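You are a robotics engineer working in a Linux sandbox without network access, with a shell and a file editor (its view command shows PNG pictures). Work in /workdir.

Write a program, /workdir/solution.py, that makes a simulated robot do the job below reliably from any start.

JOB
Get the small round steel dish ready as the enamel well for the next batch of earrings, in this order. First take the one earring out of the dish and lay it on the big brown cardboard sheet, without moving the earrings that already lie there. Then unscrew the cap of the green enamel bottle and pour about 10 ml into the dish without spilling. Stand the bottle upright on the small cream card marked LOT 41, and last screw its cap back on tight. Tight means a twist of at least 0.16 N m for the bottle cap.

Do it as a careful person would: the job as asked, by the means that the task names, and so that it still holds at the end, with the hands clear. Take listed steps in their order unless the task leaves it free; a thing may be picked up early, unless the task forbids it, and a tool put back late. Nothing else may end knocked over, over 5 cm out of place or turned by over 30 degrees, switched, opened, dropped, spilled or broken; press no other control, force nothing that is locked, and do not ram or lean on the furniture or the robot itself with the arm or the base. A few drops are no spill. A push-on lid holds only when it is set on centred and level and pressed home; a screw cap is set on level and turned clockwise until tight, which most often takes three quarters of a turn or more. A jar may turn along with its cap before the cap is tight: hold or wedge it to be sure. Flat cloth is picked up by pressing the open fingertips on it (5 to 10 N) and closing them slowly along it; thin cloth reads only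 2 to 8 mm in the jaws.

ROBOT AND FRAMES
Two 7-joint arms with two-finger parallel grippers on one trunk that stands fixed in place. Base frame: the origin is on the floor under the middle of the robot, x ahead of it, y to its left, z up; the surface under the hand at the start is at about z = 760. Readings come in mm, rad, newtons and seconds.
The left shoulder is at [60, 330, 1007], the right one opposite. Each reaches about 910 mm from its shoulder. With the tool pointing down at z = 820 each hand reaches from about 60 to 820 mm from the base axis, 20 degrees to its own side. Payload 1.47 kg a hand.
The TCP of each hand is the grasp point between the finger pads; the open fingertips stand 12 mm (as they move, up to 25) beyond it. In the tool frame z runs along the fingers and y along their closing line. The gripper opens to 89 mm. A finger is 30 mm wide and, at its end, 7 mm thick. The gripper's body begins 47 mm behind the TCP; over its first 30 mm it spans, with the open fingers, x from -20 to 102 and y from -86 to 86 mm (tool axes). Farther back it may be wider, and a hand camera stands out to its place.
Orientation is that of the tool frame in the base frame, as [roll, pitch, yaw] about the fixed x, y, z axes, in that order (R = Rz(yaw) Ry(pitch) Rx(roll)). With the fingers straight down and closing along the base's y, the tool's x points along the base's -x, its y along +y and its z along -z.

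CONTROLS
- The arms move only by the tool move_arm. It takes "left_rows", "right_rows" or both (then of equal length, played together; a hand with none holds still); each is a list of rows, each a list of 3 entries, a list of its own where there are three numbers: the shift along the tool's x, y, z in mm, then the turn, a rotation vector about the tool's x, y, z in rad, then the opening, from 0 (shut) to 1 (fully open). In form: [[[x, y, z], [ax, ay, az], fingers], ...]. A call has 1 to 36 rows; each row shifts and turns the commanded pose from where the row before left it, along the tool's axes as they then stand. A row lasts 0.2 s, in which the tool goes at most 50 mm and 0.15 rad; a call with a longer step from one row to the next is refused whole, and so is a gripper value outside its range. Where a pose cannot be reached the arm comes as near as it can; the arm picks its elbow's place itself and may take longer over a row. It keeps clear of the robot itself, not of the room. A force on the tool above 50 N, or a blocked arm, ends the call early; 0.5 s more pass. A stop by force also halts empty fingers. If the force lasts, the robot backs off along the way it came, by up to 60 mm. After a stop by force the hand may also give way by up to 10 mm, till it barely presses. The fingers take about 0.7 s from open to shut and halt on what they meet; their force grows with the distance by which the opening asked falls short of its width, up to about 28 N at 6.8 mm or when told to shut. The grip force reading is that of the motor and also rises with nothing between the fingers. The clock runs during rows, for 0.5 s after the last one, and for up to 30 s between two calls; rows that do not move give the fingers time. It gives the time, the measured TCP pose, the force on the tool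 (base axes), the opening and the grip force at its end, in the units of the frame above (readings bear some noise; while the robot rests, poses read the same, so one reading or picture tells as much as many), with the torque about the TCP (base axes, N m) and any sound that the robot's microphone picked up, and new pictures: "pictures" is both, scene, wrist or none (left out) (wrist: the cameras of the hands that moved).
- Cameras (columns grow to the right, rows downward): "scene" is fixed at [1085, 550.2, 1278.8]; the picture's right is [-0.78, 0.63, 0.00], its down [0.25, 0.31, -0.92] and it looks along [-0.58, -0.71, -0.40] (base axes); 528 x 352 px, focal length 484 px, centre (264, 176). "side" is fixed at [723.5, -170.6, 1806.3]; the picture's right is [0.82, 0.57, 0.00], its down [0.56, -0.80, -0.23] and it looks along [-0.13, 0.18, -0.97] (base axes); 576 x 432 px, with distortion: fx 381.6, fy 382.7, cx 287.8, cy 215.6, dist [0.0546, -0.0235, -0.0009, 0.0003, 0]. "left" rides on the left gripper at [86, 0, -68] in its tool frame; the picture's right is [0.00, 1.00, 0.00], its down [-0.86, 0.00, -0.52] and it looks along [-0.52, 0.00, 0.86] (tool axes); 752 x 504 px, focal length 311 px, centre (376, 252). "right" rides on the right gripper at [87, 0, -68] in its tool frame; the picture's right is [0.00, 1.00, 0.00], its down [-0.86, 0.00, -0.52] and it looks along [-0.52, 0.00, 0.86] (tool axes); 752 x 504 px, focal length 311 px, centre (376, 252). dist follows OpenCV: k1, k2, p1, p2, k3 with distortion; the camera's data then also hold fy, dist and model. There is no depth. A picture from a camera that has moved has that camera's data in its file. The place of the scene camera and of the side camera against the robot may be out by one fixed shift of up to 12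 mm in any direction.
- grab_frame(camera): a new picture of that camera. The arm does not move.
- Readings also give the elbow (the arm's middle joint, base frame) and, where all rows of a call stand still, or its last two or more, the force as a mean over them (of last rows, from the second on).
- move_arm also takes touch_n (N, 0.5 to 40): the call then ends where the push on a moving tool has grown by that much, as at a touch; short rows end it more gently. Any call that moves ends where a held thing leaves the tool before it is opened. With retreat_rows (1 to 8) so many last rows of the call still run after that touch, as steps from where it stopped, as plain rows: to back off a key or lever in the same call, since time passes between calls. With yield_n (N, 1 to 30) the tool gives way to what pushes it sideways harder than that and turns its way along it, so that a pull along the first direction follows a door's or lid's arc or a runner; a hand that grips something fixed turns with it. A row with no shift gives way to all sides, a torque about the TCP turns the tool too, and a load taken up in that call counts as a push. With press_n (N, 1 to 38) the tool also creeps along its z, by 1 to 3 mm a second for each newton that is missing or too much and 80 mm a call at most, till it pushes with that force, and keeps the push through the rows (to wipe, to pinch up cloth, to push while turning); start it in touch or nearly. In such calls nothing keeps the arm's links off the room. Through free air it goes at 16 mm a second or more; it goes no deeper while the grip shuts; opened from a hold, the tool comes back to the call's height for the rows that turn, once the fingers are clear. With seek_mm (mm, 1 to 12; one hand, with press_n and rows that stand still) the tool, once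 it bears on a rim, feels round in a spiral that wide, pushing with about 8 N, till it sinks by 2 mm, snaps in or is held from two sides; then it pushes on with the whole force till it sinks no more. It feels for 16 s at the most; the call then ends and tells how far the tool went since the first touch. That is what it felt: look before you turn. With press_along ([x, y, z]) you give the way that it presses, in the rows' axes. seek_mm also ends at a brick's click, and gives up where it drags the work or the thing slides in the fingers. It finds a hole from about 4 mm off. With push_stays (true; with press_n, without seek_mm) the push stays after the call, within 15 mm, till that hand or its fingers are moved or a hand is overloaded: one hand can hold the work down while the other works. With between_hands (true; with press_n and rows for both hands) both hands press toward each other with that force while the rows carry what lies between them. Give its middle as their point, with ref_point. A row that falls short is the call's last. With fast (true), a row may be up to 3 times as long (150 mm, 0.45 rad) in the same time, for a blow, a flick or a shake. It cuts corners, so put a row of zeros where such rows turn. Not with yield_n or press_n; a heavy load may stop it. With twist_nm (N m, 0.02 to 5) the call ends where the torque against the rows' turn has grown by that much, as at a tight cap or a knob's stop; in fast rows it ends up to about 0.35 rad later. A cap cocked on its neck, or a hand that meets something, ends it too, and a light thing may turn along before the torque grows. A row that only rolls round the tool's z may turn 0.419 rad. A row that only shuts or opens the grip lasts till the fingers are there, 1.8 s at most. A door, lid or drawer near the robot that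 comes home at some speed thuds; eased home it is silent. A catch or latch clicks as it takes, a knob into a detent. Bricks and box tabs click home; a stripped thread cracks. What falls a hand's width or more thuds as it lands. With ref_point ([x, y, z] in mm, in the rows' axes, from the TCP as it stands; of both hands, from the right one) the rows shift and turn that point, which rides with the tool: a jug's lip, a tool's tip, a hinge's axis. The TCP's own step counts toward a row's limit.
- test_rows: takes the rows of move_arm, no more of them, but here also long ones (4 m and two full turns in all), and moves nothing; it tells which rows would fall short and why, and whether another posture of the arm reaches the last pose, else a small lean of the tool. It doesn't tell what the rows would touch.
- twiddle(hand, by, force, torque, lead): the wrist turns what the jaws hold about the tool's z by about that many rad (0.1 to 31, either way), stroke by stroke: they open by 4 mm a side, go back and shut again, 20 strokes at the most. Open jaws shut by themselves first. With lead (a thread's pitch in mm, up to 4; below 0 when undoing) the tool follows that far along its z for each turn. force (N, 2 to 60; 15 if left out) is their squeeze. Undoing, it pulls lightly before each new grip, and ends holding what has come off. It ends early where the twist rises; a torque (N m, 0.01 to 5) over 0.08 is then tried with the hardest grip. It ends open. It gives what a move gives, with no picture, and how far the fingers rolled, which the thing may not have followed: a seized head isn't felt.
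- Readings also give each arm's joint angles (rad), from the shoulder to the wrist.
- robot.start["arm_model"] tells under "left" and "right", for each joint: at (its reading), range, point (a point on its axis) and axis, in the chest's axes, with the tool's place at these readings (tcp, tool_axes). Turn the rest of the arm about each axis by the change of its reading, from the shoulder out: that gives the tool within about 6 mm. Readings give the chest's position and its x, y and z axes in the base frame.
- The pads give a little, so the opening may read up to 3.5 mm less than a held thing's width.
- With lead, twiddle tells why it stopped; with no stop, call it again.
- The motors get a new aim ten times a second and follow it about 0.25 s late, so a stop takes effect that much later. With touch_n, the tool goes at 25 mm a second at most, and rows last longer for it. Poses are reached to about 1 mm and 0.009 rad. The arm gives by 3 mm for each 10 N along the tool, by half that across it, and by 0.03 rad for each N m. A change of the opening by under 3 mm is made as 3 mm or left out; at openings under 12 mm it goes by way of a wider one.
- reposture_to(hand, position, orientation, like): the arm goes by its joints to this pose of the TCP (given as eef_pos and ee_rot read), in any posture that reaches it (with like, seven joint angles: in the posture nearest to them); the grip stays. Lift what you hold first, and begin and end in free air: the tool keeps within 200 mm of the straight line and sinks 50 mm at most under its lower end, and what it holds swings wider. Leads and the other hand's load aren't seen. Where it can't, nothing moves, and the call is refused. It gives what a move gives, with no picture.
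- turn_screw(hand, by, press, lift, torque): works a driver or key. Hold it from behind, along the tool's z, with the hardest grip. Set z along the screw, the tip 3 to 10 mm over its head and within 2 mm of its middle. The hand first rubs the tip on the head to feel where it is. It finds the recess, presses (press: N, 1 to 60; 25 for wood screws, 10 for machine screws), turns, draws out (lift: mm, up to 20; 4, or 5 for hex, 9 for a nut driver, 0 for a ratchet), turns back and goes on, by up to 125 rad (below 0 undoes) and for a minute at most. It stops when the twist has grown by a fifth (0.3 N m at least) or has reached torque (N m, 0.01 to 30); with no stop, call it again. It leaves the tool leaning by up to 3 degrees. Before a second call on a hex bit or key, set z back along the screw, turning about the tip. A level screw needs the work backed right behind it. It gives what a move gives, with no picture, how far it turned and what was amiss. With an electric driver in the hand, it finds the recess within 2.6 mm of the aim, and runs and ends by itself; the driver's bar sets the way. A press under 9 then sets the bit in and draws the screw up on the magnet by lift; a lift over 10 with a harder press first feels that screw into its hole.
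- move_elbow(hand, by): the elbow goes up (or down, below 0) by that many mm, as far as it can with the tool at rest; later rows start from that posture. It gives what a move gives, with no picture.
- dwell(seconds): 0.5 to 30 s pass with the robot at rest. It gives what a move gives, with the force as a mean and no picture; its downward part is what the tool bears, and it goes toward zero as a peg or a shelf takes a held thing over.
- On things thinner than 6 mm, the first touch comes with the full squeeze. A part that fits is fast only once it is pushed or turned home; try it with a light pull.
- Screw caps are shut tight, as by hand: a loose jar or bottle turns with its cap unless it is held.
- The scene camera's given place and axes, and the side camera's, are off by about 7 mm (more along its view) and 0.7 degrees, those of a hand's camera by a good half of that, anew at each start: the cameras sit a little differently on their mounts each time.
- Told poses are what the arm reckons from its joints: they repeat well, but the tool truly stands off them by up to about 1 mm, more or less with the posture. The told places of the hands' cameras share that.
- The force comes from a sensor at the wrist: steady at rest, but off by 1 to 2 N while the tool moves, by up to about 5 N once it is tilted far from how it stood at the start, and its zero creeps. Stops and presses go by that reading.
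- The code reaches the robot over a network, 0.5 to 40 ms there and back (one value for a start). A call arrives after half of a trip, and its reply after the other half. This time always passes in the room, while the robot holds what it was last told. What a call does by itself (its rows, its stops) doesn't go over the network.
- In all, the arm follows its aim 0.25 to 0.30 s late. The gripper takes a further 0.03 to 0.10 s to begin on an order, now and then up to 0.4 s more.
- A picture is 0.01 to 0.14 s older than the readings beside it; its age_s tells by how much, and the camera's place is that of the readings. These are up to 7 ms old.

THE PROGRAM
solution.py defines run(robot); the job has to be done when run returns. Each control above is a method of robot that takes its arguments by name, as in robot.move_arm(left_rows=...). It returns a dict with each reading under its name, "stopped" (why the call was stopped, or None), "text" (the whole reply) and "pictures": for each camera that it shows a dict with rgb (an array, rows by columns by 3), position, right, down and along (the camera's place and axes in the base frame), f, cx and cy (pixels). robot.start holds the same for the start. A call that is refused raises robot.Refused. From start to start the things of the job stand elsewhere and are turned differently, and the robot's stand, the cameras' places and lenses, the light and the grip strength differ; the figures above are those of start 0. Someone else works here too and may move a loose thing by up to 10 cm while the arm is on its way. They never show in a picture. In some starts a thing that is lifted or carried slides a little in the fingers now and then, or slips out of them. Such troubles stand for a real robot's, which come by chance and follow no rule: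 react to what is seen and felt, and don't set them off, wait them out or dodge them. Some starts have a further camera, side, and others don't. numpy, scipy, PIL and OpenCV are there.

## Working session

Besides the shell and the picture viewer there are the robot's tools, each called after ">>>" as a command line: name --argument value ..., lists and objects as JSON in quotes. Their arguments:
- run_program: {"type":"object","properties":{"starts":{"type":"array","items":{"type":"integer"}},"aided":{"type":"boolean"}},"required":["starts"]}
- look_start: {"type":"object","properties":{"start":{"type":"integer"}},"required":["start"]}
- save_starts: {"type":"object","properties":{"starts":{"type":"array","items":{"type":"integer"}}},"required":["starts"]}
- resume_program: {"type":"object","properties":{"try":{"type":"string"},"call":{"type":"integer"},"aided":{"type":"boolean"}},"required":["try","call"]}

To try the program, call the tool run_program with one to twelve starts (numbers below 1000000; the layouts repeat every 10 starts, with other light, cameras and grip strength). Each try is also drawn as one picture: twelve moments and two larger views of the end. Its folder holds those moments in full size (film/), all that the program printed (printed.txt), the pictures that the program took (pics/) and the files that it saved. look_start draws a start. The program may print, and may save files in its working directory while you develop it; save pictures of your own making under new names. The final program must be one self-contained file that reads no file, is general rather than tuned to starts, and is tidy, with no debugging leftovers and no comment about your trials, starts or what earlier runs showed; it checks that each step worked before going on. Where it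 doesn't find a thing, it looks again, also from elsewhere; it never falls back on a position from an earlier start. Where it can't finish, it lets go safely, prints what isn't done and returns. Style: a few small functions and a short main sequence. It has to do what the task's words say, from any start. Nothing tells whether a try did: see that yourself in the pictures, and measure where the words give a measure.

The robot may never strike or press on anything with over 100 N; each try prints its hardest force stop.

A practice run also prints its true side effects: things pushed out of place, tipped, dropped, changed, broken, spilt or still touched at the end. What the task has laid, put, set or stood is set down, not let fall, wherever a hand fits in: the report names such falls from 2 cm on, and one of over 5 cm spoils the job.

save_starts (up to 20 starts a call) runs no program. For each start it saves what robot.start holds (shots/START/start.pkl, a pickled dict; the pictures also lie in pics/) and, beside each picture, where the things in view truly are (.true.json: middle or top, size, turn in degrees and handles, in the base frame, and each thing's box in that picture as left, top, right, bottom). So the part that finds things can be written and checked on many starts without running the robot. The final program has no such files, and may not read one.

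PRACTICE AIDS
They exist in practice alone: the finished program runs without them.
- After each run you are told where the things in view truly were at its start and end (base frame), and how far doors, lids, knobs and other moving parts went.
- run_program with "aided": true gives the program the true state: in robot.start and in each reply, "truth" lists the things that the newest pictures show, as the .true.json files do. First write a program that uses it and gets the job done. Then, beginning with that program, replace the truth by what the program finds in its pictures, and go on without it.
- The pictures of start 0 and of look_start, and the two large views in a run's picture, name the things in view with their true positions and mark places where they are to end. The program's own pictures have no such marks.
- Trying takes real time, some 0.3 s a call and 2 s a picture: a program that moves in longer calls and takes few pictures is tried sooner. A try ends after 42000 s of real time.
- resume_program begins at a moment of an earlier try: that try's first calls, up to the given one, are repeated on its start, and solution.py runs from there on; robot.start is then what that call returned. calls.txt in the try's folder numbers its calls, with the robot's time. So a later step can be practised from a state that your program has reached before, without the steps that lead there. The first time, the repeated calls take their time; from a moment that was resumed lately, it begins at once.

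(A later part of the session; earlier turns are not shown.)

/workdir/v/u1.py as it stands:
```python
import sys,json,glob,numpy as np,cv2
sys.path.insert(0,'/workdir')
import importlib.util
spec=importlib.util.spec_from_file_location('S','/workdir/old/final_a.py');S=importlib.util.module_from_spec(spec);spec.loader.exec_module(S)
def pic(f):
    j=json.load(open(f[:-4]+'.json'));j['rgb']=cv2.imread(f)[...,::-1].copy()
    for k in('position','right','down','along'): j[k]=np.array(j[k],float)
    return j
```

>>> run_program --starts '[120,121,122,123,124,125,126,127,128,129]'

```text
start 120: the program ran to its end; ended at 262 s after 237 calls; force stops 0; side effects: none; picture: runs/056_start120/film.png
truly, at the start (base frame, mm): green earring middle [590.0, -60.0, 769.0], turned 90.0 degrees; cardboard sheet middle [758.0, -183.0, 762.0], turned 90.0 degrees; green enamel bottle middle [639.0, 145.0, 806.0], turned -72.0 degrees; steel dish middle [590.0, -60.0, 774.0], turned 90.0 degrees; lot card middle [480.0, 20.0, 760.0], turned 90.0 degrees; bottle cap middle [515.0, 330.0, 852.0], turned 90.0 degrees; bottle cap middle [570.0, 275.0, 852.0], turned 90.0 degrees; black enamel bottle middle [515.0, 330.0, 808.0], turned 90.0 degrees; yellow enamel bottle middle [570.0, 275.0, 808.0], turned 90.0 degrees; bottle cap middle [575.0, 385.0, 852.0], turned 90.0 degrees; bottle cap middle [639.0, 145.0, 848.0], turned -72.0 degrees; bottle cap middle [510.0, 450.0, 864.0], turned -90.0 degrees; white enamel bottle middle [575.0, 385.0, 808.0], turned 90.0 degrees; spray button middle [685.0, 87.0, 861.0], slid to -0.0 (shut 0.0, open 5.0); hardener bottle middle [510.0, 450.0, 814.0], turned -90.0 degrees; thinner spray bottle middle [685.0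, 87.0, 805.0], turned 30.0 degrees
truly, at the end (base frame, mm): green earring middle [702.0, -108.0, 765.0], turned 118.0 degrees; cardboard sheet middle [759.0, -183.0, 762.0], turned 90.0 degrees; green enamel bottle middle [482.0, 20.0, 807.0], turned -76.0 degrees; steel dish middle [592.0, -54.0, 774.0], turned 90.0 degrees; lot card middle [480.0, 20.0, 760.0], turned 90.0 degrees; bottle cap middle [482.0, 20.0, 849.0], turned -35.0 degrees; bottle cap middle [515.0, 330.0, 852.0], turned 90.0 degrees; bottle cap middle [570.0, 275.0, 852.0], turned 90.0 degrees; black enamel bottle middle [515.0, 330.0, 808.0], turned 90.0 degrees; bottle cap middle [510.0, 450.0, 864.0], turned -90.0 degrees; bottle cap middle [575.0, 385.0, 852.0], turned 90.0 degrees; yellow enamel bottle middle [570.0, 275.0, 808.0], turned 90.0 degrees; hardener bottle middle [510.0, 450.0, 814.0], turned -90.0 degrees; white enamel bottle middle [575.0, 385.0, 808.0], turned 90.0 degrees; red earring middle [713.0, -24.0, 772.0], turned -55.0 degrees; red earring middle [712.0, -33.0, 768.0], turned -22.0 degrees
truly, parts that move: spray button slides from 0 (shut) to 5 (open) mm: -0 at the start, -0 to -0 on the way, -0 at the end
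Done.

start 121: the program ran to its end; ended at 263 s after 239 calls; force stops 0; side effects: none; picture: runs/056_start121/film.png
truly, at the start (base frame, mm): green earring middle [640.0, -60.0, 769.0], turned 90.0 degrees; cardboard sheet middle [808.0, -183.0, 762.0], turned 90.0 degrees; green enamel bottle middle [718.0, 210.0, 806.0], turned 7.0 degrees; steel dish middle [640.0, -60.0, 774.0], turned 90.0 degrees; lot card middle [532.0, 69.0, 760.0], turned -114.0 degrees; bottle cap middle [565.0, 330.0, 852.0], turned 90.0 degrees; bottle cap middle [620.0, 275.0, 852.0], turned 90.0 degrees; black enamel bottle middle [565.0, 330.0, 808.0], turned 90.0 degrees; yellow enamel bottle middle [620.0, 275.0, 808.0], turned 90.0 degrees; bottle cap middle [560.0, 450.0, 864.0], turned -90.0 degrees; bottle cap middle [625.0, 385.0, 852.0], turned 90.0 degrees; hardener bottle middle [560.0, 450.0, 814.0], turned -90.0 degrees; white enamel bottle middle [625.0, 385.0, 808.0], turned 90.0 degrees; bottle cap middle [718.0, 210.0, 848.0], turned 7.0 degrees; spray button middle [735.0, 87.0, 861.0], slid to -0.0 (shut 0.0, open 5.0); wooden stirrer middle [565.0, 547.0, 828.0], turned 90.0 degrees
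truly, at the end (base frame, mm): green earring middle [754.0, -104.0, 765.0], turned 120.0 degrees; cardboard sheet middle [808.0, -183.0, 762.0], turned 90.0 degrees; green enamel bottle middle [532.0, 70.0, 807.0], turned 6.0 degrees; steel dish middle [642.0, -53.0, 774.0], turned 90.0 degrees; lot card middle [532.0, 69.0, 760.0], turned -114.0 degrees; bottle cap middle [532.0, 70.0, 849.0], turned 45.0 degrees; bottle cap middle [565.0, 330.0, 852.0], turned 90.0 degrees; black enamel bottle middle [565.0, 330.0, 808.0], turned 90.0 degrees; bottle cap middle [560.0, 450.0, 864.0], turned -90.0 degrees; bottle cap middle [620.0, 275.0, 852.0], turned 90.0 degrees; spray button middle [735.0, 87.0, 861.0], slid to -0.0 (shut 0.0, open 5.0); red earring middle [763.0, -24.0, 772.0], turned -55.0 degrees; red earring middle [762.0, -33.0, 768.0], turned -22.0 degrees; red earring middle [763.0, -34.0, 762.0], turned -101.0 degrees; thinner spray bottle middle [735.0, 87.0, 805.0], turned 30.0 degrees; red earring middle [765.0, -25.0, 769.0], turned -87.0 degrees
truly, parts that move: spray button slides from 0 (shut) to 5 (open) mm: -0 at the start, -0 to -0 on the way, -0 at the end
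Done.

start 122: the program ran to its end; ended at 274 s after 237 calls; force stops 0; side effects: none; picture: runs/056_start122/film.png
truly, at the start (base frame, mm): green earring middle [590.0, -60.0, 769.0], turned 90.0 degrees; cardboard sheet middle [758.0, -183.0, 762.0], turned 90.0 degrees; green enamel bottle middle [802.0, 65.0, 806.0], turned -55.0 degrees; steel dish middle [590.0, -60.0, 774.0], turned 90.0 degrees; lot card middle [483.0, -7.0, 760.0], turned 8.0 degrees; bottle cap middle [570.0, 275.0, 852.0], turned 90.0 degrees; bottle cap middle [515.0, 330.0, 852.0], turned 90.0 degrees; yellow enamel bottle middle [570.0, 275.0, 808.0], turned 90.0 degrees; spray button middle [685.0, 87.0, 861.0], slid to -0.0 (shut 0.0, open 5.0); black enamel bottle middle [515.0, 330.0, 808.0], turned 90.0 degrees; bottle cap middle [575.0, 385.0, 852.0], turned 90.0 degrees; thinner spray bottle middle [685.0, 87.0, 805.0], turned 30.0 degrees; bottle cap middle [510.0, 450.0, 864.0], turned -90.0 degrees; bottle cap middle [742.0, 125.0, 837.0], turned 90.0 degrees; white enamel bottle middle [575.0, 385.0, 808.0], turned 90.0 degrees; red enamel bottle middle [742.0, 125.0, 800.0], turned 90.0 degrees
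truly, at the end (base frame, mm): green earring middle [702.0, -106.0, 765.0], turned 117.0 degrees; cardboard sheet middle [758.0, -183.0, 762.0], turned 90.0 degrees; green enamel bottle middle [482.0, -4.0, 807.0], turned -55.0 degrees; steel dish middle [595.0, -46.0, 774.0], turned 88.0 degrees; lot card middle [483.0, -7.0, 760.0], turned 8.0 degrees; bottle cap middle [482.0, -4.0, 849.0], turned -18.0 degrees; bottle cap middle [515.0, 330.0, 852.0], turned 90.0 degrees; bottle cap middle [570.0, 275.0, 852.0], turned 90.0 degrees; black enamel bottle middle [515.0, 330.0, 808.0], turned 90.0 degrees; bottle cap middle [510.0, 450.0, 864.0], turned -90.0 degrees; bottle cap middle [575.0, 385.0, 852.0], turned 90.0 degrees; yellow enamel bottle middle [570.0, 275.0, 808.0], turned 90.0 degrees; hardener bottle middle [510.0, 450.0, 814.0], turned -90.0 degrees; white enamel bottle middle [575.0, 385.0, 808.0], turned 90.0 degrees; red earring middle [713.0, -34.0, 762.0], turned -101.0 degrees; red earring middle [712.0, -33.0, 768.0], turned -22.0 degrees
truly, parts that move: spray button slides from 0 (shut) to 5 (open) mm: -0 at the start, -0 to -0 on the way, -0 at the end
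Done.

start 123: the program ran to its end; ended at 271 s after 227 calls; force stops 0; side effects: none; picture: runs/056_start123/film.png
truly, at the start (base frame, mm): green earring middle [640.0, -110.0, 769.0], turned 90.0 degrees; cardboard sheet middle [808.0, -233.0, 762.0], turned 90.0 degrees; green enamel bottle middle [875.0, 190.0, 806.0], turned -125.0 degrees; steel dish middle [640.0, -110.0, 774.0], turned 90.0 degrees; lot card middle [530.0, -30.0, 760.0], turned 90.0 degrees; bottle cap middle [565.0, 280.0, 852.0], turned 90.0 degrees; bottle cap middle [620.0, 225.0, 852.0], turned 90.0 degrees; black enamel bottle middle [565.0, 280.0, 808.0], turned 90.0 degrees; yellow enamel bottle middle [620.0, 225.0, 808.0], turned 90.0 degrees; bottle cap middle [625.0, 335.0, 852.0], turned 90.0 degrees; bottle cap middle [560.0, 400.0, 864.0], turned -90.0 degrees; white enamel bottle middle [625.0, 335.0, 808.0], turned 90.0 degrees; hardener bottle middle [560.0, 400.0, 814.0], turned -90.0 degrees; spray button middle [735.0, 37.0, 861.0], slid to -0.0 (shut 0.0, open 5.0); thinner spray bottle middle [735.0, 37.0, 805.0], turned 30.0 degrees; mixing cup middle [735.0, 270.0, 786.0], turned 90.0 degrees
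truly, at the end (base frame, mm): green earring middle [749.0, -159.0, 765.0], turned 121.0 degrees; cardboard sheet middle [808.0, -233.0, 762.0], turned 90.0 degrees; green enamel bottle middle [529.0, -30.0, 807.0], turned -123.0 degrees; steel dish middle [641.0, -109.0, 774.0], turned 91.0 degrees; lot card middle [530.0, -30.0, 760.0], turned 90.0 degrees; bottle cap middle [529.0, -30.0, 849.0], turned -87.0 degrees; bottle cap middle [565.0, 280.0, 852.0], turned 90.0 degrees; bottle cap middle [560.0, 400.0, 864.0], turned -90.0 degrees; black enamel bottle middle [565.0, 280.0, 808.0], turned 90.0 degrees; hardener bottle middle [560.0, 400.0, 814.0], turned -90.0 degrees; bottle cap middle [620.0, 225.0, 852.0], turned 90.0 degrees; bottle cap middle [625.0, 335.0, 852.0], turned 90.0 degrees; red earring middle [763.0, -74.0, 772.0], turned -55.0 degrees; red earring middle [762.0, -83.0, 768.0], turned -22.0 degrees; red earring middle [763.0, -84.0, 762.0], turned -101.0 degrees; red earring middle [765.0, -75.0, 769.0], turned -87.0 degrees
truly, parts that move: spray button slides from 0 (shut) to 5 (open) mm: -0 at the start, -0 to -0 on the way, -0 at the end; blanks drawer slides from 0 (shut) to 85 (open) mm: -0 at the start, -0 to -0 on the way, -0 at the end; yellow drawer slides from 0 (shut) to 85 (open) mm: 0 at the start, 0 to 0 on the way, 0 at the end; red drawer slides from 0 (shut) to 85 (open) mm: 0 at the start, 0 to 0 on the way, 0 at the end; rejects drawer slides from 0 (shut) to 85 (open) mm: 0 at the start, 0 to 0 on the way, 0 at the end
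Done.

start 124: the program ran to its end; ended at 269 s after 240 calls; force stops 0; side effects: none; picture: runs/056_start124/film.png
truly, at the start (base frame, mm): cardboard sheet middle [758.0, -234.0, 762.0], turned 90.0 degrees; green enamel bottle middle [828.0, 103.0, 806.0], turned -35.0 degrees; steel dish middle [590.0, -110.0, 774.0], turned 90.0 degrees; lot card middle [471.0, 1.0, 760.0], turned 84.0 degrees; bottle cap middle [515.0, 280.0, 852.0], turned 90.0 degrees; bottle cap middle [570.0, 225.0, 852.0], turned 90.0 degrees; black enamel bottle middle [515.0, 280.0, 808.0], turned 90.0 degrees; yellow enamel bottle middle [570.0, 225.0, 808.0], turned 90.0 degrees; bottle cap middle [575.0, 335.0, 852.0], turned 90.0 degrees; bottle cap middle [510.0, 400.0, 864.0], turned -90.0 degrees; spray button middle [685.0, 36.0, 861.0], slid to -0.0 (shut 0.0, open 5.0); white enamel bottle middle [575.0, 335.0, 808.0], turned 90.0 degrees; hardener bottle middle [510.0, 400.0, 814.0], turned -90.0 degrees
truly, at the end (base frame, mm): green earring middle [703.0, -153.0, 765.0], turned 113.0 degrees; cardboard sheet middle [758.0, -234.0, 762.0], turned 90.0 degrees; green enamel bottle middle [472.0, 2.0, 807.0], turned -26.0 degrees; steel dish middle [591.0, -108.0, 774.0], turned 90.0 degrees; lot card middle [471.0, 1.0, 760.0], turned 84.0 degrees; bottle cap middle [472.0, 2.0, 849.0], turned 5.0 degrees; bottle cap middle [515.0, 280.0, 852.0], turned 90.0 degrees; bottle cap middle [510.0, 400.0, 864.0], turned -90.0 degrees; black enamel bottle middle [515.0, 280.0, 808.0], turned 90.0 degrees; bottle cap middle [575.0, 335.0, 852.0], turned 90.0 degrees; bottle cap middle [570.0, 225.0, 852.0], turned 90.0 degrees; hardener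 bottle middle [510.0, 400.0, 814.0], turned -90.0 degrees; white enamel bottle middle [575.0, 335.0, 808.0], turned 90.0 degrees; yellow enamel bottle middle [570.0, 225.0, 808.0], turned 90.0 degrees; wooden stirrer middle [515.0, 497.0, 828.0], turned 90.0 degrees; spray button middle [685.0, 36.0, 861.0], slid to -0.0 (shut 0.0, open 5.0)
truly, parts that move: spray button slides from 0 (shut) to 5 (open) mm: -0 at the start, -0 to -0 on the way, -0 at the end
Done.

start 125: the program ran to its end; ended at 270 s after 235 calls; force stops 0; side effects: none; picture: runs/056_start125/film.png
truly, at the start (base frame, mm): green earring middle [590.0, -110.0, 769.0], turned 90.0 degrees; cardboard sheet middle [758.0, -233.0, 762.0], turned 90.0 degrees; green enamel bottle middle [887.0, 88.0, 806.0], turned 13.0 degrees; steel dish middle [590.0, -110.0, 774.0], turned 90.0 degrees; lot card middle [471.0, 8.0, 760.0], turned -178.0 degrees; bottle cap middle [515.0, 280.0, 852.0], turned 90.0 degrees; bottle cap middle [570.0, 225.0, 852.0], turned 90.0 degrees; black enamel bottle middle [515.0, 280.0, 808.0], turned 90.0 degrees; yellow enamel bottle middle [570.0, 225.0, 808.0], turned 90.0 degrees; spray button middle [685.0, 37.0, 861.0], slid to -0.0 (shut 0.0, open 5.0); bottle cap middle [575.0, 335.0, 852.0], turned 90.0 degrees; bottle cap middle [510.0, 400.0, 864.0], turned -90.0 degrees; red earring middle [713.0, -74.0, 772.0], turned -55.0 degrees; thinner spray bottle middle [685.0, 37.0, 805.0], turned 30.0 degrees; white enamel bottle middle [575.0, 335.0, 808.0], turned 90.0 degrees; hardener bottle middle [510.0, 400.0, 814.0], turned -90.0 degrees
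truly, at the end (base frame, mm): green earring middle [699.0, -154.0, 765.0], turned 112.0 degrees; cardboard sheet middle [758.0, -233.0, 762.0], turned 90.0 degrees; green enamel bottle middle [471.0, 10.0, 807.0], turned 6.0 degrees; steel dish middle [593.0, -99.0, 774.0], turned 90.0 degrees; lot card middle [471.0, 8.0, 760.0], turned -178.0 degrees; bottle cap middle [471.0, 10.0, 849.0], turned 54.0 degrees; bottle cap middle [515.0, 280.0, 852.0], turned 90.0 degrees; bottle cap middle [510.0, 400.0, 864.0], turned -90.0 degrees; black enamel bottle middle [515.0, 280.0, 808.0], turned 90.0 degrees; bottle cap middle [570.0, 225.0, 852.0], turned 90.0 degrees; bottle cap middle [575.0, 335.0, 852.0], turned 90.0 degrees; hardener bottle middle [510.0, 400.0, 814.0], turned -90.0 degrees; yellow enamel bottle middle [570.0, 225.0, 808.0], turned 90.0 degrees; white enamel bottle middle [575.0, 335.0, 808.0], turned 90.0 degrees; spray button middle [685.0, 37.0, 861.0], slid to -0.0 (shut 0.0, open 5.0); wooden stirrer middle [515.0, 497.0, 828.0], turned 90.0 degrees
truly, parts that move: spray button slides from 0 (shut) to 5 (open) mm: -0 at the start, -0 to -0 on the way, -0 at the end; blanks drawer slides from 0 (shut) to 85 (open) mm: -0 at the start, -0 to -0 on the way, -0 at the end
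Done.

start 126: the program ran to its end; ended at 257 s after 235 calls; force stops 0; side effects: none; picture: runs/056_start126/film.png
truly, at the start (base frame, mm): cardboard sheet middle [758.0, -183.0, 762.0], turned 90.0 degrees; green enamel bottle middle [818.0, 239.0, 806.0], turned -128.0 degrees; steel dish middle [590.0, -60.0, 774.0], turned 90.0 degrees; lot card middle [488.0, -102.0, 760.0], turned 0.0 degrees; bottle cap middle [515.0, 330.0, 852.0], turned 90.0 degrees; bottle cap middle [570.0, 275.0, 852.0], turned 90.0 degrees; black enamel bottle middle [515.0, 330.0, 808.0], turned 90.0 degrees; bottle cap middle [575.0, 385.0, 852.0], turned 90.0 degrees; yellow enamel bottle middle [570.0, 275.0, 808.0], turned 90.0 degrees; bottle cap middle [510.0, 450.0, 864.0], turned -90.0 degrees; white enamel bottle middle [575.0, 385.0, 808.0], turned 90.0 degrees; spray button middle [685.0, 87.0, 861.0], slid to -0.0 (shut 0.0, open 5.0); hardener bottle middle [510.0, 450.0, 814.0], turned -90.0 degrees; thinner spray bottle middle [685.0, 87.0, 805.0], turned 30.0 degrees; mixing cup middle [685.0, 320.0, 786.0], turned 90.0 degrees; bottle cap middle [742.0, 125.0, 837.0], turned 90.0 degrees
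truly, at the end (base frame, mm): green earring middle [704.0, -105.0, 765.0], turned 122.0 degrees; cardboard sheet middle [758.0, -183.0, 762.0], turned 90.0 degrees; green enamel bottle middle [491.0, -101.0, 807.0], turned -127.0 degrees; steel dish middle [592.0, -55.0, 774.0], turned 92.0 degrees; lot card middle [488.0, -102.0, 760.0], turned 0.0 degrees; bottle cap middle [491.0, -101.0, 849.0], turned -95.0 degrees; bottle cap middle [515.0, 330.0, 852.0], turned 90.0 degrees; bottle cap middle [570.0, 275.0, 852.0], turned 90.0 degrees; black enamel bottle middle [515.0, 330.0, 808.0], turned 90.0 degrees; bottle cap middle [510.0, 450.0, 864.0], turned -90.0 degrees; bottle cap middle [575.0, 385.0, 852.0], turned 90.0 degrees; cigarette butt middle [575.0, -440.0, 767.0], turned -20.0 degrees; yellow enamel bottle middle [570.0, 275.0, 808.0], turned 90.0 degrees; hardener bottle middle [510.0, 450.0, 814.0], turned -90.0 degrees; white enamel bottle middle [575.0, 385.0, 808.0], turned 90.0 degrees; black ashtray middle [621.0, -453.0, 774.0], turned 89.0 degrees
truly, parts that move: spray button slides from 0 (shut) to 5 (open) mm: -0 at the start, -0 to -0 on the way, -0 at the end; blanks drawer slides from 0 (shut) to 85 (open) mm: -0 at the start, -0 to -0 on the way, -0 at the end
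Done.

start 127: the program ran to its end; ended at 274 s after 235 calls; force stops 0; side effects: none; picture: runs/056_start127/film.png
truly, at the start (base frame, mm): cardboard sheet middle [808.0, -184.0, 762.0], turned 90.0 degrees; green enamel bottle middle [542.0, 141.0, 806.0], turned -92.0 degrees; steel dish middle [640.0, -60.0, 774.0], turned 90.0 degrees; lot card middle [542.0, 58.0, 760.0], turned -104.0 degrees; bottle cap middle [542.0, 141.0, 848.0], turned -92.0 degrees; bottle cap middle [565.0, 330.0, 852.0], turned 90.0 degrees; bottle cap middle [620.0, 275.0, 852.0], turned 90.0 degrees; black enamel bottle middle [565.0, 330.0, 808.0], turned 90.0 degrees; yellow enamel bottle middle [620.0, 275.0, 808.0], turned 90.0 degrees; bottle cap middle [560.0, 450.0, 864.0], turned -90.0 degrees; bottle cap middle [625.0, 385.0, 852.0], turned 90.0 degrees
truly, at the end (base frame, mm): green earring middle [750.0, -100.0, 765.0], turned 118.0 degrees; cardboard sheet middle [808.0, -183.0, 762.0], turned 90.0 degrees; green enamel bottle middle [540.0, 59.0, 807.0], turned -86.0 degrees; steel dish middle [642.0, -55.0, 774.0], turned 90.0 degrees; lot card middle [542.0, 58.0, 760.0], turned -104.0 degrees; bottle cap middle [540.0, 59.0, 849.0], turned -52.0 degrees; bottle cap middle [565.0, 330.0, 852.0], turned 90.0 degrees; black enamel bottle middle [565.0, 330.0, 808.0], turned 90.0 degrees; bottle cap middle [560.0, 450.0, 864.0], turned -90.0 degrees; bottle cap middle [620.0, 275.0, 852.0], turned 90.0 degrees; spray button middle [735.0, 86.0, 861.0], slid to -0.0 (shut 0.0, open 5.0); red earring middle [763.0, -25.0, 772.0], turned -55.0 degrees; red earring middle [762.0, -34.0, 768.0], turned -22.0 degrees; red earring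 middle [763.0, -35.0, 762.0], turned -101.0 degrees; red earring middle [765.0, -26.0, 769.0], turned -87.0 degrees; red earring middle [762.0, -23.0, 762.0], turned 94.0 degrees
truly, parts that move: spray button slides from 0 (shut) to 5 (open) mm: -0 at the start, -0 to -0 on the way, -0 at the end
Done.

start 128: the program ran to its end; ended at 266 s after 238 calls; force stops 0; side effects: none; picture: runs/056_start128/film.png
truly, at the start (base frame, mm): green earring middle [590.0, -61.0, 769.0], turned 90.0 degrees; cardboard sheet middle [758.0, -184.0, 762.0], turned 90.0 degrees; green enamel bottle middle [587.0, 220.0, 806.0], turned 35.0 degrees; steel dish middle [590.0, -60.0, 774.0], turned 90.0 degrees; lot card middle [480.0, 20.0, 760.0], turned 90.0 degrees; bottle cap middle [515.0, 330.0, 852.0], turned 90.0 degrees; bottle cap middle [570.0, 275.0, 852.0], turned 90.0 degrees; bottle cap middle [587.0, 220.0, 848.0], turned 35.0 degrees; black enamel bottle middle [515.0, 330.0, 808.0], turned 90.0 degrees; bottle cap middle [575.0, 385.0, 852.0], turned 90.0 degrees; bottle cap middle [510.0, 450.0, 864.0], turned -90.0 degrees; yellow enamel bottle middle [570.0, 275.0, 808.0], turned 90.0 degrees; white enamel bottle middle [575.0, 385.0, 808.0], turned 90.0 degrees; hardener bottle middle [510.0, 450.0, 814.0], turned -90.0 degrees; spray button middle [685.0, 86.0, 861.0], slid to -0.0 (shut 0.0, open 5.0); red earring middle [713.0, -25.0, 772.0], turned -55.0 degrees
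truly, at the end (base frame, mm): green earring middle [703.0, -105.0, 765.0], turned 120.0 degrees; cardboard sheet middle [758.0, -184.0, 762.0], turned 90.0 degrees; green enamel bottle middle [479.0, 22.0, 807.0], turned 35.0 degrees; steel dish middle [594.0, -45.0, 774.0], turned 93.0 degrees; lot card middle [480.0, 20.0, 760.0], turned 90.0 degrees; bottle cap middle [479.0, 22.0, 849.0], turned 81.0 degrees; bottle cap middle [515.0, 330.0, 852.0], turned 90.0 degrees; bottle cap middle [570.0, 275.0, 852.0], turned 90.0 degrees; black enamel bottle middle [515.0, 330.0, 808.0], turned 90.0 degrees; bottle cap middle [510.0, 450.0, 864.0], turned -90.0 degrees; bottle cap middle [575.0, 385.0, 852.0], turned 90.0 degrees; yellow enamel bottle middle [570.0, 275.0, 808.0], turned 90.0 degrees; hardener bottle middle [510.0, 450.0, 814.0], turned -90.0 degrees; white enamel bottle middle [575.0, 385.0, 808.0], turned 90.0 degrees; red earring middle [713.0, -25.0, 772.0], turned -55.0 degrees; red earring middle [712.0, -34.0, 768.0], turned -22.0 degrees
truly, parts that move: spray button slides from 0 (shut) to 5 (open) mm: -0 at the start, -0 to -0 on the way, -0 at the end
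Done.

start 129: the program ran to its end; ended at 273 s after 242 calls; force stops 0; side effects: none; picture: runs/056_start129/film.png
truly, at the start (base frame, mm): cardboard sheet middle [758.0, -134.0, 762.0], turned 90.0 degrees; green enamel bottle middle [677.0, 252.0, 806.0], turned 153.0 degrees; steel dish middle [590.0, -10.0, 774.0], turned 90.0 degrees; lot card middle [511.0, 104.0, 760.0], turned 76.0 degrees; bottle cap middle [570.0, 325.0, 852.0], turned 90.0 degrees; bottle cap middle [515.0, 380.0, 852.0], turned 90.0 degrees; yellow enamel bottle middle [570.0, 325.0, 808.0], turned 90.0 degrees; black enamel bottle middle [515.0, 380.0, 808.0], turned 90.0 degrees; bottle cap middle [677.0, 252.0, 848.0], turned 152.0 degrees; bottle cap middle [575.0, 435.0, 852.0], turned 90.0 degrees; spray button middle [685.0, 136.0, 861.0], slid to -0.0 (shut 0.0, open 5.0); bottle cap middle [510.0, 500.0, 864.0], turned -90.0 degrees; white enamel bottle middle [575.0, 435.0, 808.0], turned 90.0 degrees; thinner spray bottle middle [685.0, 136.0, 805.0], turned 30.0 degrees; hardener bottle middle [510.0, 500.0, 814.0], turned -90.0 degrees; bottle cap middle [742.0, 175.0, 837.0], turned 90.0 degrees
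truly, at the end (base frame, mm): green earring middle [704.0, -60.0, 765.0], turned 106.0 degrees; cardboard sheet middle [758.0, -134.0, 762.0], turned 90.0 degrees; green enamel bottle middle [512.0, 108.0, 807.0], turned 145.0 degrees; steel dish middle [592.0, -3.0, 774.0], turned 90.0 degrees; lot card middle [511.0, 104.0, 760.0], turned 76.0 degrees; bottle cap middle [512.0, 108.0, 849.0], turned -179.0 degrees; bottle cap middle [515.0, 380.0, 852.0], turned 90.0 degrees; bottle cap middle [570.0, 325.0, 852.0], turned 90.0 degrees; black enamel bottle middle [515.0, 380.0, 808.0], turned 90.0 degrees; yellow enamel bottle middle [570.0, 325.0, 808.0], turned 90.0 degrees; bottle cap middle [510.0, 500.0, 864.0], turned -90.0 degrees; spray button middle [685.0, 136.0, 861.0], slid to -0.0 (shut 0.0, open 5.0); bottle cap middle [575.0, 435.0, 852.0], turned 90.0 degrees; red earring middle [713.0, 25.0, 772.0], turned -55.0 degrees; red earring middle [712.0, 16.0, 768.0], turned -22.0 degrees; red earring middle [713.0, 15.0, 762.0], turned -101.0 degrees
truly, parts that move: spray button slides from 0 (shut) to 5 (open) mm: -0 at the start, -0 to -0 on the way, -0 at the end
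Done.
```

```bash
cd /workdir && cat v/u13.py && python v/u13.py 056; ls runs/056_start120; tail -30 runs/056_start120/calls.txt | cut -c1-220
```

```text
# last gauge view of each try, with the gauge's reading
exec(open('/workdir/v/u1.py').read().replace('final_a','final_c'))
ims=[]
for d in sorted(glob.glob(f'/workdir/runs/{sys.argv[1]}_*')):
    fs=sorted(glob.glob(d+'/pics/*_right.png'))[1:]
    ps=[pic(f) for f in fs[:3]];tint=S.bench_tint(ps);m=S.fit_mount(ps,tint,np.array([560.,-100,760]))
    p=[q for q in map(pic,fs) if 860<q['position'][2]<935 and -0.75<q['along'][1]<0 and q['right'][0]>0.99][-1]
    v=S.View(p,m,tint);dish=S.find_dish(v,v.points(np.array([376.,215]),787),70,.28)
    told=np.column_stack([p[k] for k in('right','down','along')]);cam=np.array([[0,1,0],[-.857,0,-.515],[-.515,0,.857]]).T
    axes=told@cam.T;pos=p['position']-axes@S.CAMERA
    foot=pos+axes@S.FOOT;sag=S.find_sag(v,foot,axes@S.AXIS)
    ml=S.enamel_in(v,dish,S.shadow(v,S.UNCAPPED,foot-sag*axes@S.AXIS,axes@S.AXIS))
    im=p['rgb'][60:360,226:526,::-1].copy();cv2.putText(im,f'{d[-3:]} {ml:.1f} ml',(5,25),0,0.8,(0,255,255),2);ims.append(im);print(d[-3:],round(ml,1),'sag',sag)
while len(ims)%6: ims.append(ims[0]*0)
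cv2.imwrite('/workdir/v/m.png',np.vstack([np.hstack(ims[i:i+6]) for i in range(0,len(ims),6)]))
120 9.1 sag -1
121 10.8 sag -1
122 8.8 sag -2
123 10.3 sag 0
124 9.2 sag -2
125 9.9 sag 0
126 9.4 sag 14
127 10.6 sag 0
128 10.6 sag 0
129 10.5 sag 11
calls.txt
film
film.png
pics
printed.txt
solution.py
208 213.3 s grab_frame
209 214.5 s move_arm
210 215.7 s move_arm
211 217.2 s move_arm
212 219.3 s move_arm
213 220.2 s move_arm
214 223.6 s move_arm
215 228.2 s move_arm
216 230.3 s move_arm
217 232.0 s move_arm
218 232.9 s move_arm
219 235.8 s move_arm
220 236.8 s move_arm
221 238.9 s move_arm
222 239.8 s move_arm
223 242.6 s move_arm
224 243.5 s move_arm
225 245.6 s move_arm
226 246.6 s move_arm
227 249.3 s move_arm
228 250.2 s move_arm
229 251.8 s move_arm
230 252.8 s move_arm
231 254.3 s move_arm
232 256.6 s move_arm
233 257.8 s move_arm
234 258.7 s move_arm
235 260.3 s move_arm
236 261.5 s dwell
237 261.5 s grab_frame
```

View /workdir/runs/056_start128/film.png

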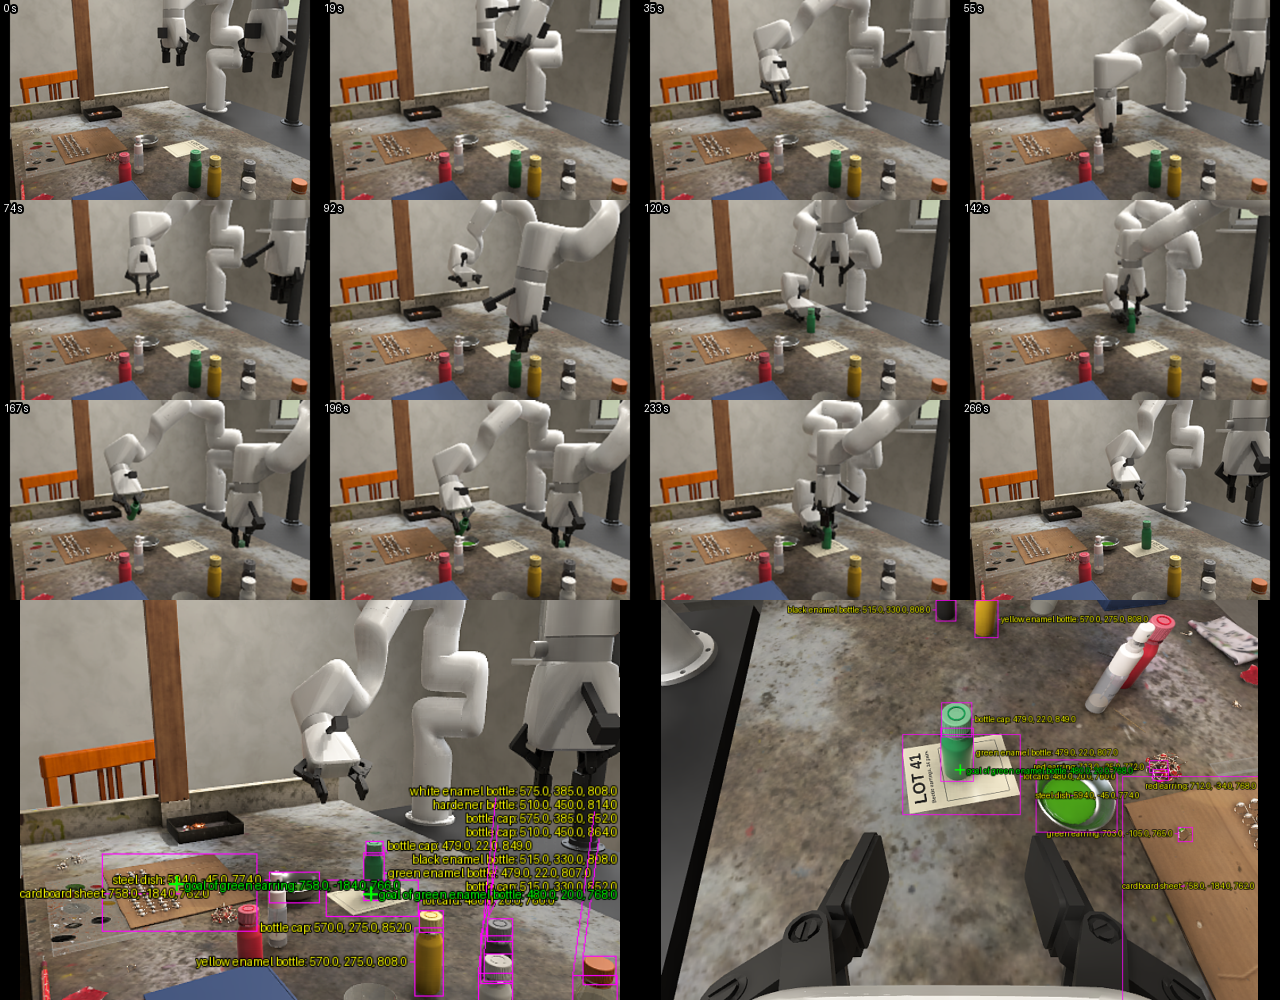

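View /workdir/v/m.png

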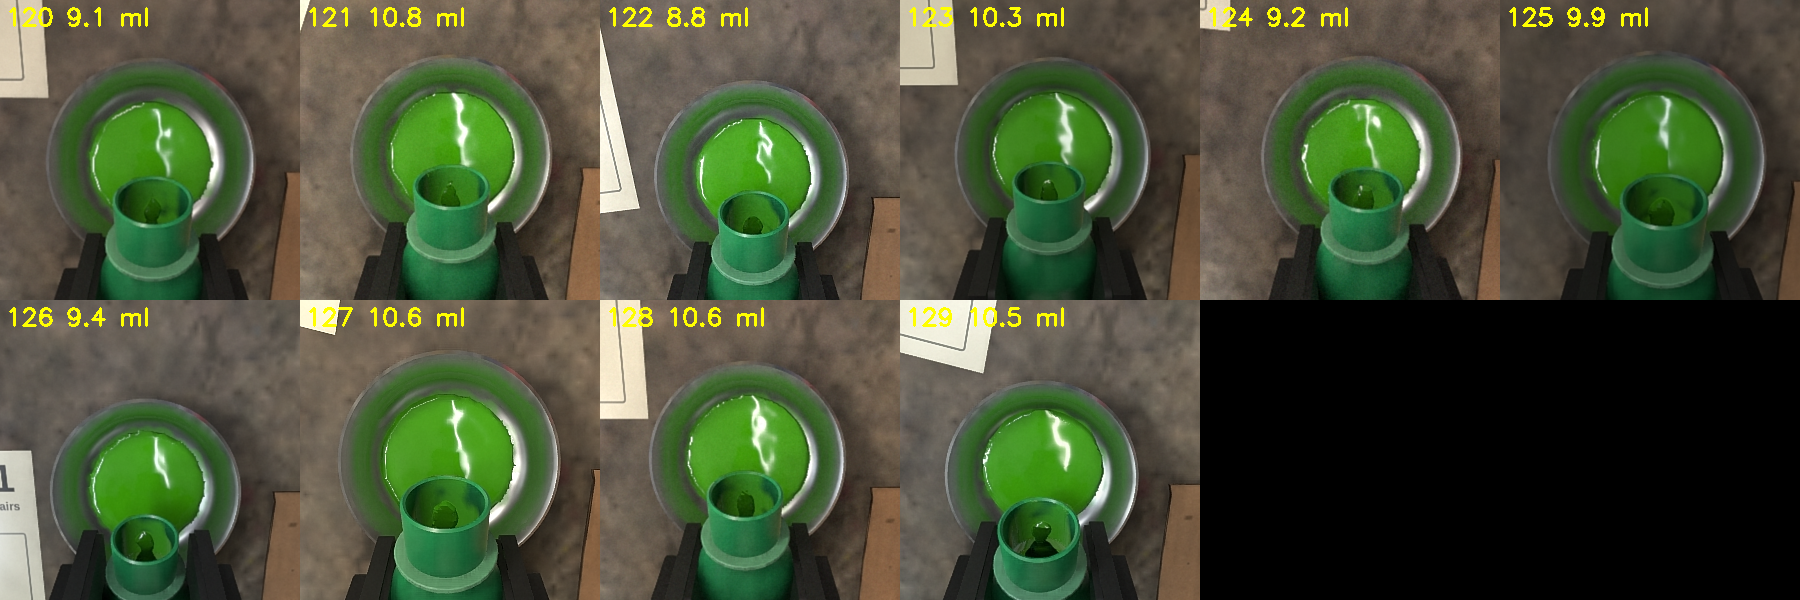

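```bash
cd /workdir && sed -n 330,470p solution.py; cat v/u14.py
```

```text
def earring_pose(view, stone):
    """The middle of the earring and the bearing of its straight wire, from the loop beside the stone."""
    colours = view.sample(grid(stone, 20, 0.25))
    thin = np.linalg.norm(blur(colours, 1.0) - cv2.medianBlur(colours.clip(0, 255).astype(np.uint8), 17), axis=2)
    thin = blur(np.minimum(thin, 25), 2.5)
    bend = -4 - 5.6j + 4.4j * np.exp(1j * np.linspace(0.3, 3, 12))
    loop = np.r_[np.linspace(-4, 5, 10) - 10j, 5.3 - 1j * np.linspace(3, 9, 7), bend]

    def fit(pose):
        az, flip = pose
        wire = 80.5 + 80.5j + 4 * (flip * loop.real + 1j * loop.imag) * np.exp(1j * np.radians(az))
        return thin[wire.imag.astype(int), wire.real.astype(int)].mean()

    az, flip = max(((az, flip) for az in range(0, 360, 4) for flip in (1, -1)), key=fit)
    return stone - 1.2 * flip * heading(az) - 5.3 * heading(az + 90), az


def is_bottle_green(colours):
    red, green, blue = np.moveaxis(colours, -1, 0)
    return (green - red > 0.16 * green + 3) & (green - blue > 0.02 * green) & (blue - red > -0.1 * green)


def shadow(view, shape, foot, axis):
    """The part of the picture that a round thing of this shape covers."""
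    circle = CIRCLE[:, :2] @ np.linalg.svd([axis])[2][1:]
    canvas = np.zeros(view.rgb.shape[:2], np.uint8)
    for part in shape:
        corners = view.pixels(np.concatenate([foot + height * axis + radius * circle for height, radius in part]))
        hull = cv2.convexHull((16 * corners.clip(-2000, 3000)).astype(np.int32))
        cv2.fillConvexPoly(canvas, hull, 1, cv2.LINE_8, 4)
    return canvas


def fit_outline(view, gain, shape, pixel, az):
    """The gain, foot and axis of the shape at its best place: standing (az None), or lying with its top near az."""
    length, radius = np.concatenate(shape).max(0)
    height, unknowns = (length / 2, 2) if az is None else (radius, 3)

    def pose(p):
        axis = UP if az is None else heading(p[2])
        return at(p, TABLE + height) - length / 2 * axis, axis

    starts = np.r_[view.points(pixel, TABLE + height)[:2], az or 0] + [[-8, -5, 0], [8, -5, 0], [0, 9, -20], [0, 0, 25]]
    fit = minimize(lambda p: -cv2.sumElems(gain * shadow(view, shape, *pose(p)))[0], starts[0, :unknowns], method="Nelder-Mead",
                   options={"initial_simplex": starts[:unknowns + 1, :unknowns], "xatol": 0.1, "fatol": 5})
    return -fit.fun * (1.03 if az is None else 1), *pose(fit.x)


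def find_green(view, near, shape=CAPPED, bearings=(None, *range(0, 360, 60))):
    """The foot and the axis of the green bottle or its cap, from the green patch that fills its outline best."""
    green = is_bottle_green(blur(view.rgb, 0.7))
    gain = blur(np.where(green, 1, -0.3).astype(np.float32), 0.8)
    best, found = 0.55, None
    for patch in outlines(green, 150)[:4]:
        pixel = patch.reshape(-1, 2).mean(0)
        if apart(view.points(pixel, TABLE + 40), near) > 400:
            continue
        _, foot, axis = max((fit_outline(view, gain, shape, pixel, az) for az in bearings), key=lambda fit: fit[0])
        covered = shadow(view, shape, foot, axis)
        halo = cv2.dilate(covered, np.ones((21, 21))) - cv2.dilate(covered, np.ones((5, 5)))
        match = cv2.mean(green.astype(np.uint8), covered)[0] - 3 * cv2.mean(green.astype(np.uint8), halo)[0]
        if match > best:
            best, found = match, (foot, axis)
    return found


def find_bottle(view, near, shape=CAPPED):
    """The foot of the standing green bottle."""
    found = find_green(view, near, shape, [None])
    return found and found[0]


def find_cap(view, near):
    """The loose cap and the way its top faces: down if it shows its dark hollow, and taken as away if it is on its side."""
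    found = find_green(view, near, CAP)
    if found is None or view.pixels(found[0])[1] < 40:  # at the picture's edge it could be the bottle's foot
        return None
    foot, axis = found
    if axis is not UP:
        return foot + 7 * axis, axis * np.sign(-axis @ view.axes[:, 1])
    hollow, rim = (np.median(view.sample(foot + 14 * UP + radius * CIRCLE[None])[..., 1]) for radius in (4, 12))
    return foot, UP if hollow > 0.8 * rim else -UP


def find_sag(view, foot, axis):
    """How far the held bottle has slid along its axis from where it was taken."""
    gain = np.where(is_bottle_green(blur(view.rgb, 0.7)), 1, -1)
    return max(range(-2, 30), key=lambda sag: (gain * shadow(view, UNCAPPED, foot - sag * axis, axis)).sum())


def enamel_in(view, dish, bottle):
    """The millilitres in the dish, from the disc that fits the puddle best. Glints and the bottle may hide a part."""
    points = grid(at(dish, DISH_FLOOR + 3), 38, 0.5)
    _, green, blue = np.moveaxis(blur(view.sample(points), 1.0), -1, 0)
    hidden = view.sample(points, cv2.dilate(bottle, np.ones((25, 25)))) > 0
    purity = np.where(hidden, 0, (green - blue) / (green + 8))
    vivid = purity > max(0.68 * np.percentile(purity, 95), 0.5)
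    puddle = cv2.morphologyEx(vivid.astype(np.uint8), cv2.MORPH_OPEN, np.ones((9, 9))) > 0
    if puddle.sum() < 200:
        return 0.0
    gain = np.where(puddle, 1, np.where(hidden | vivid | (green > 1.1 * np.median(green[puddle])), -0.15, -1))

    def misfit(disc):
        return -(gain * (disc[2] + 0.5 - np.linalg.norm(points[..., :2] - disc[:2], axis=2)).clip(0, 1)).sum()

    start = np.r_[points[puddle].mean(0)[:2], np.sqrt(puddle.sum() / np.pi) / 2]
    radius = minimize(misfit, start, method="Nelder-Mead",
                      options={"initial_simplex": start + 3 * np.eye(4, 3), "xatol": 0.05, "fatol": 1}).x[2]
    depth = 3.2 + 0.05 * radius
    return np.pi * radius ** 2 * depth / 1000


REST_POSTURE = {"left": [0.57, -0.51, -0.38, 2.25, -0.18, 1.38, -2.87], "right": [1.13, -0.51, -0.44, 2.03, -0.21, 1.58, -2.4]}
LEVEL_POSTURE = [0.5, 0.6, -0.4, 2.4, 1.8, 1.7, -2.9]
LEVEL = 84  # the right hand's tilt while the bottle in it is upright
GRIP_HEIGHT, GRIP_SHORT = 51, 9  # where its TCP then is: above the bottle's foot, short of its axis
FOOT = attitude(0, LEVEL).T @ [GRIP_SHORT, 0, -GRIP_HEIGHT]
LIP = attitude(0, LEVEL).T @ [GRIP_SHORT + 10, 0, 92 - GRIP_HEIGHT]
AXIS = attitude(0, LEVEL).T @ UP
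PADS = 12 * UP
ASIDE = np.array([380.0, 170.0, TABLE])  # where the left hand waits with the cap
ROOMY = np.array([370.0, -170.0, TABLE])  # where the left hand has room to stand a fallen thing up
BACK = np.array([440.0, -330.0, 930.0])  # where the right hand waits
OUTLOOKS = ((0, 0, 0, 0), (0, 0, 0, 130), (-90, 90, -25, 170), (90, 90, 15, 170), (90, -90, -25, 170), (-90, -90, 15, 170))
STROKE = 76
BRINK = 66  # tipped this far, the bottle does not yet run and the camera sees past it into the dish
WANTED_ML = 10.0
AFTERFLOW_ML = 0.5  # what still runs out while the bottle tips back
TIGHT_NM = 0.2


def persist(tries, step, *args):
    """Runs a step, and again from its beginning as long as it meets trouble."""
    for remaining in reversed(range(tries)):
        try:
            return step(*args)
        except Trouble:
            if not remaining:
                raise
exec(open('/workdir/v/u1.py').read().replace('final_a','final_c'))
spec=importlib.util.spec_from_file_location('O','/workdir/old/final_a.py');O=importlib.util.module_from_spec(spec);spec.loader.exec_module(O)
for d in sorted(glob.glob(f'/workdir/runs/{sys.argv[1]}_*')):
    fs=sorted(glob.glob(d+'/pics/*_right.png'))[1:]
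    ps=[pic(f) for f in fs[:3]];tint=S.bench_tint(ps);mid=np.array([560.,-100,760])
    m=O.fit_mount(ps,mid) if len(sys.argv)>2 else S.fit_mount(ps,tint,mid)
    out=[]
    for p in [q for q in map(pic,fs) if 860<q['position'][2]<935 and -0.75<q['along'][1]<0 and q['right'][0]>0.99]:
        v=S.View(p,m,tint);dish=S.find_dish(v,v.points(np.array([376.,215]),787),70,.28)
        told=np.column_stack([p[k] for k in('right','down','along')]);cam=np.array([[0,1,0],[-.857,0,-.515],[-.515,0,.857]]).T
        axes=told@cam.T;pos=p['position']-axes@S.CAMERA
        foot=pos+axes@S.FOOT
        ml=S.enamel_in(v,dish,S.shadow(v,S.UNCAPPED,foot,axes@S.AXIS))
        if ml>0: out.append(f"{np.degrees(np.arccos((axes@S.AXIS)[2])):.0f}:{ml:.1f}")
    print(d[-3:],*out)
```

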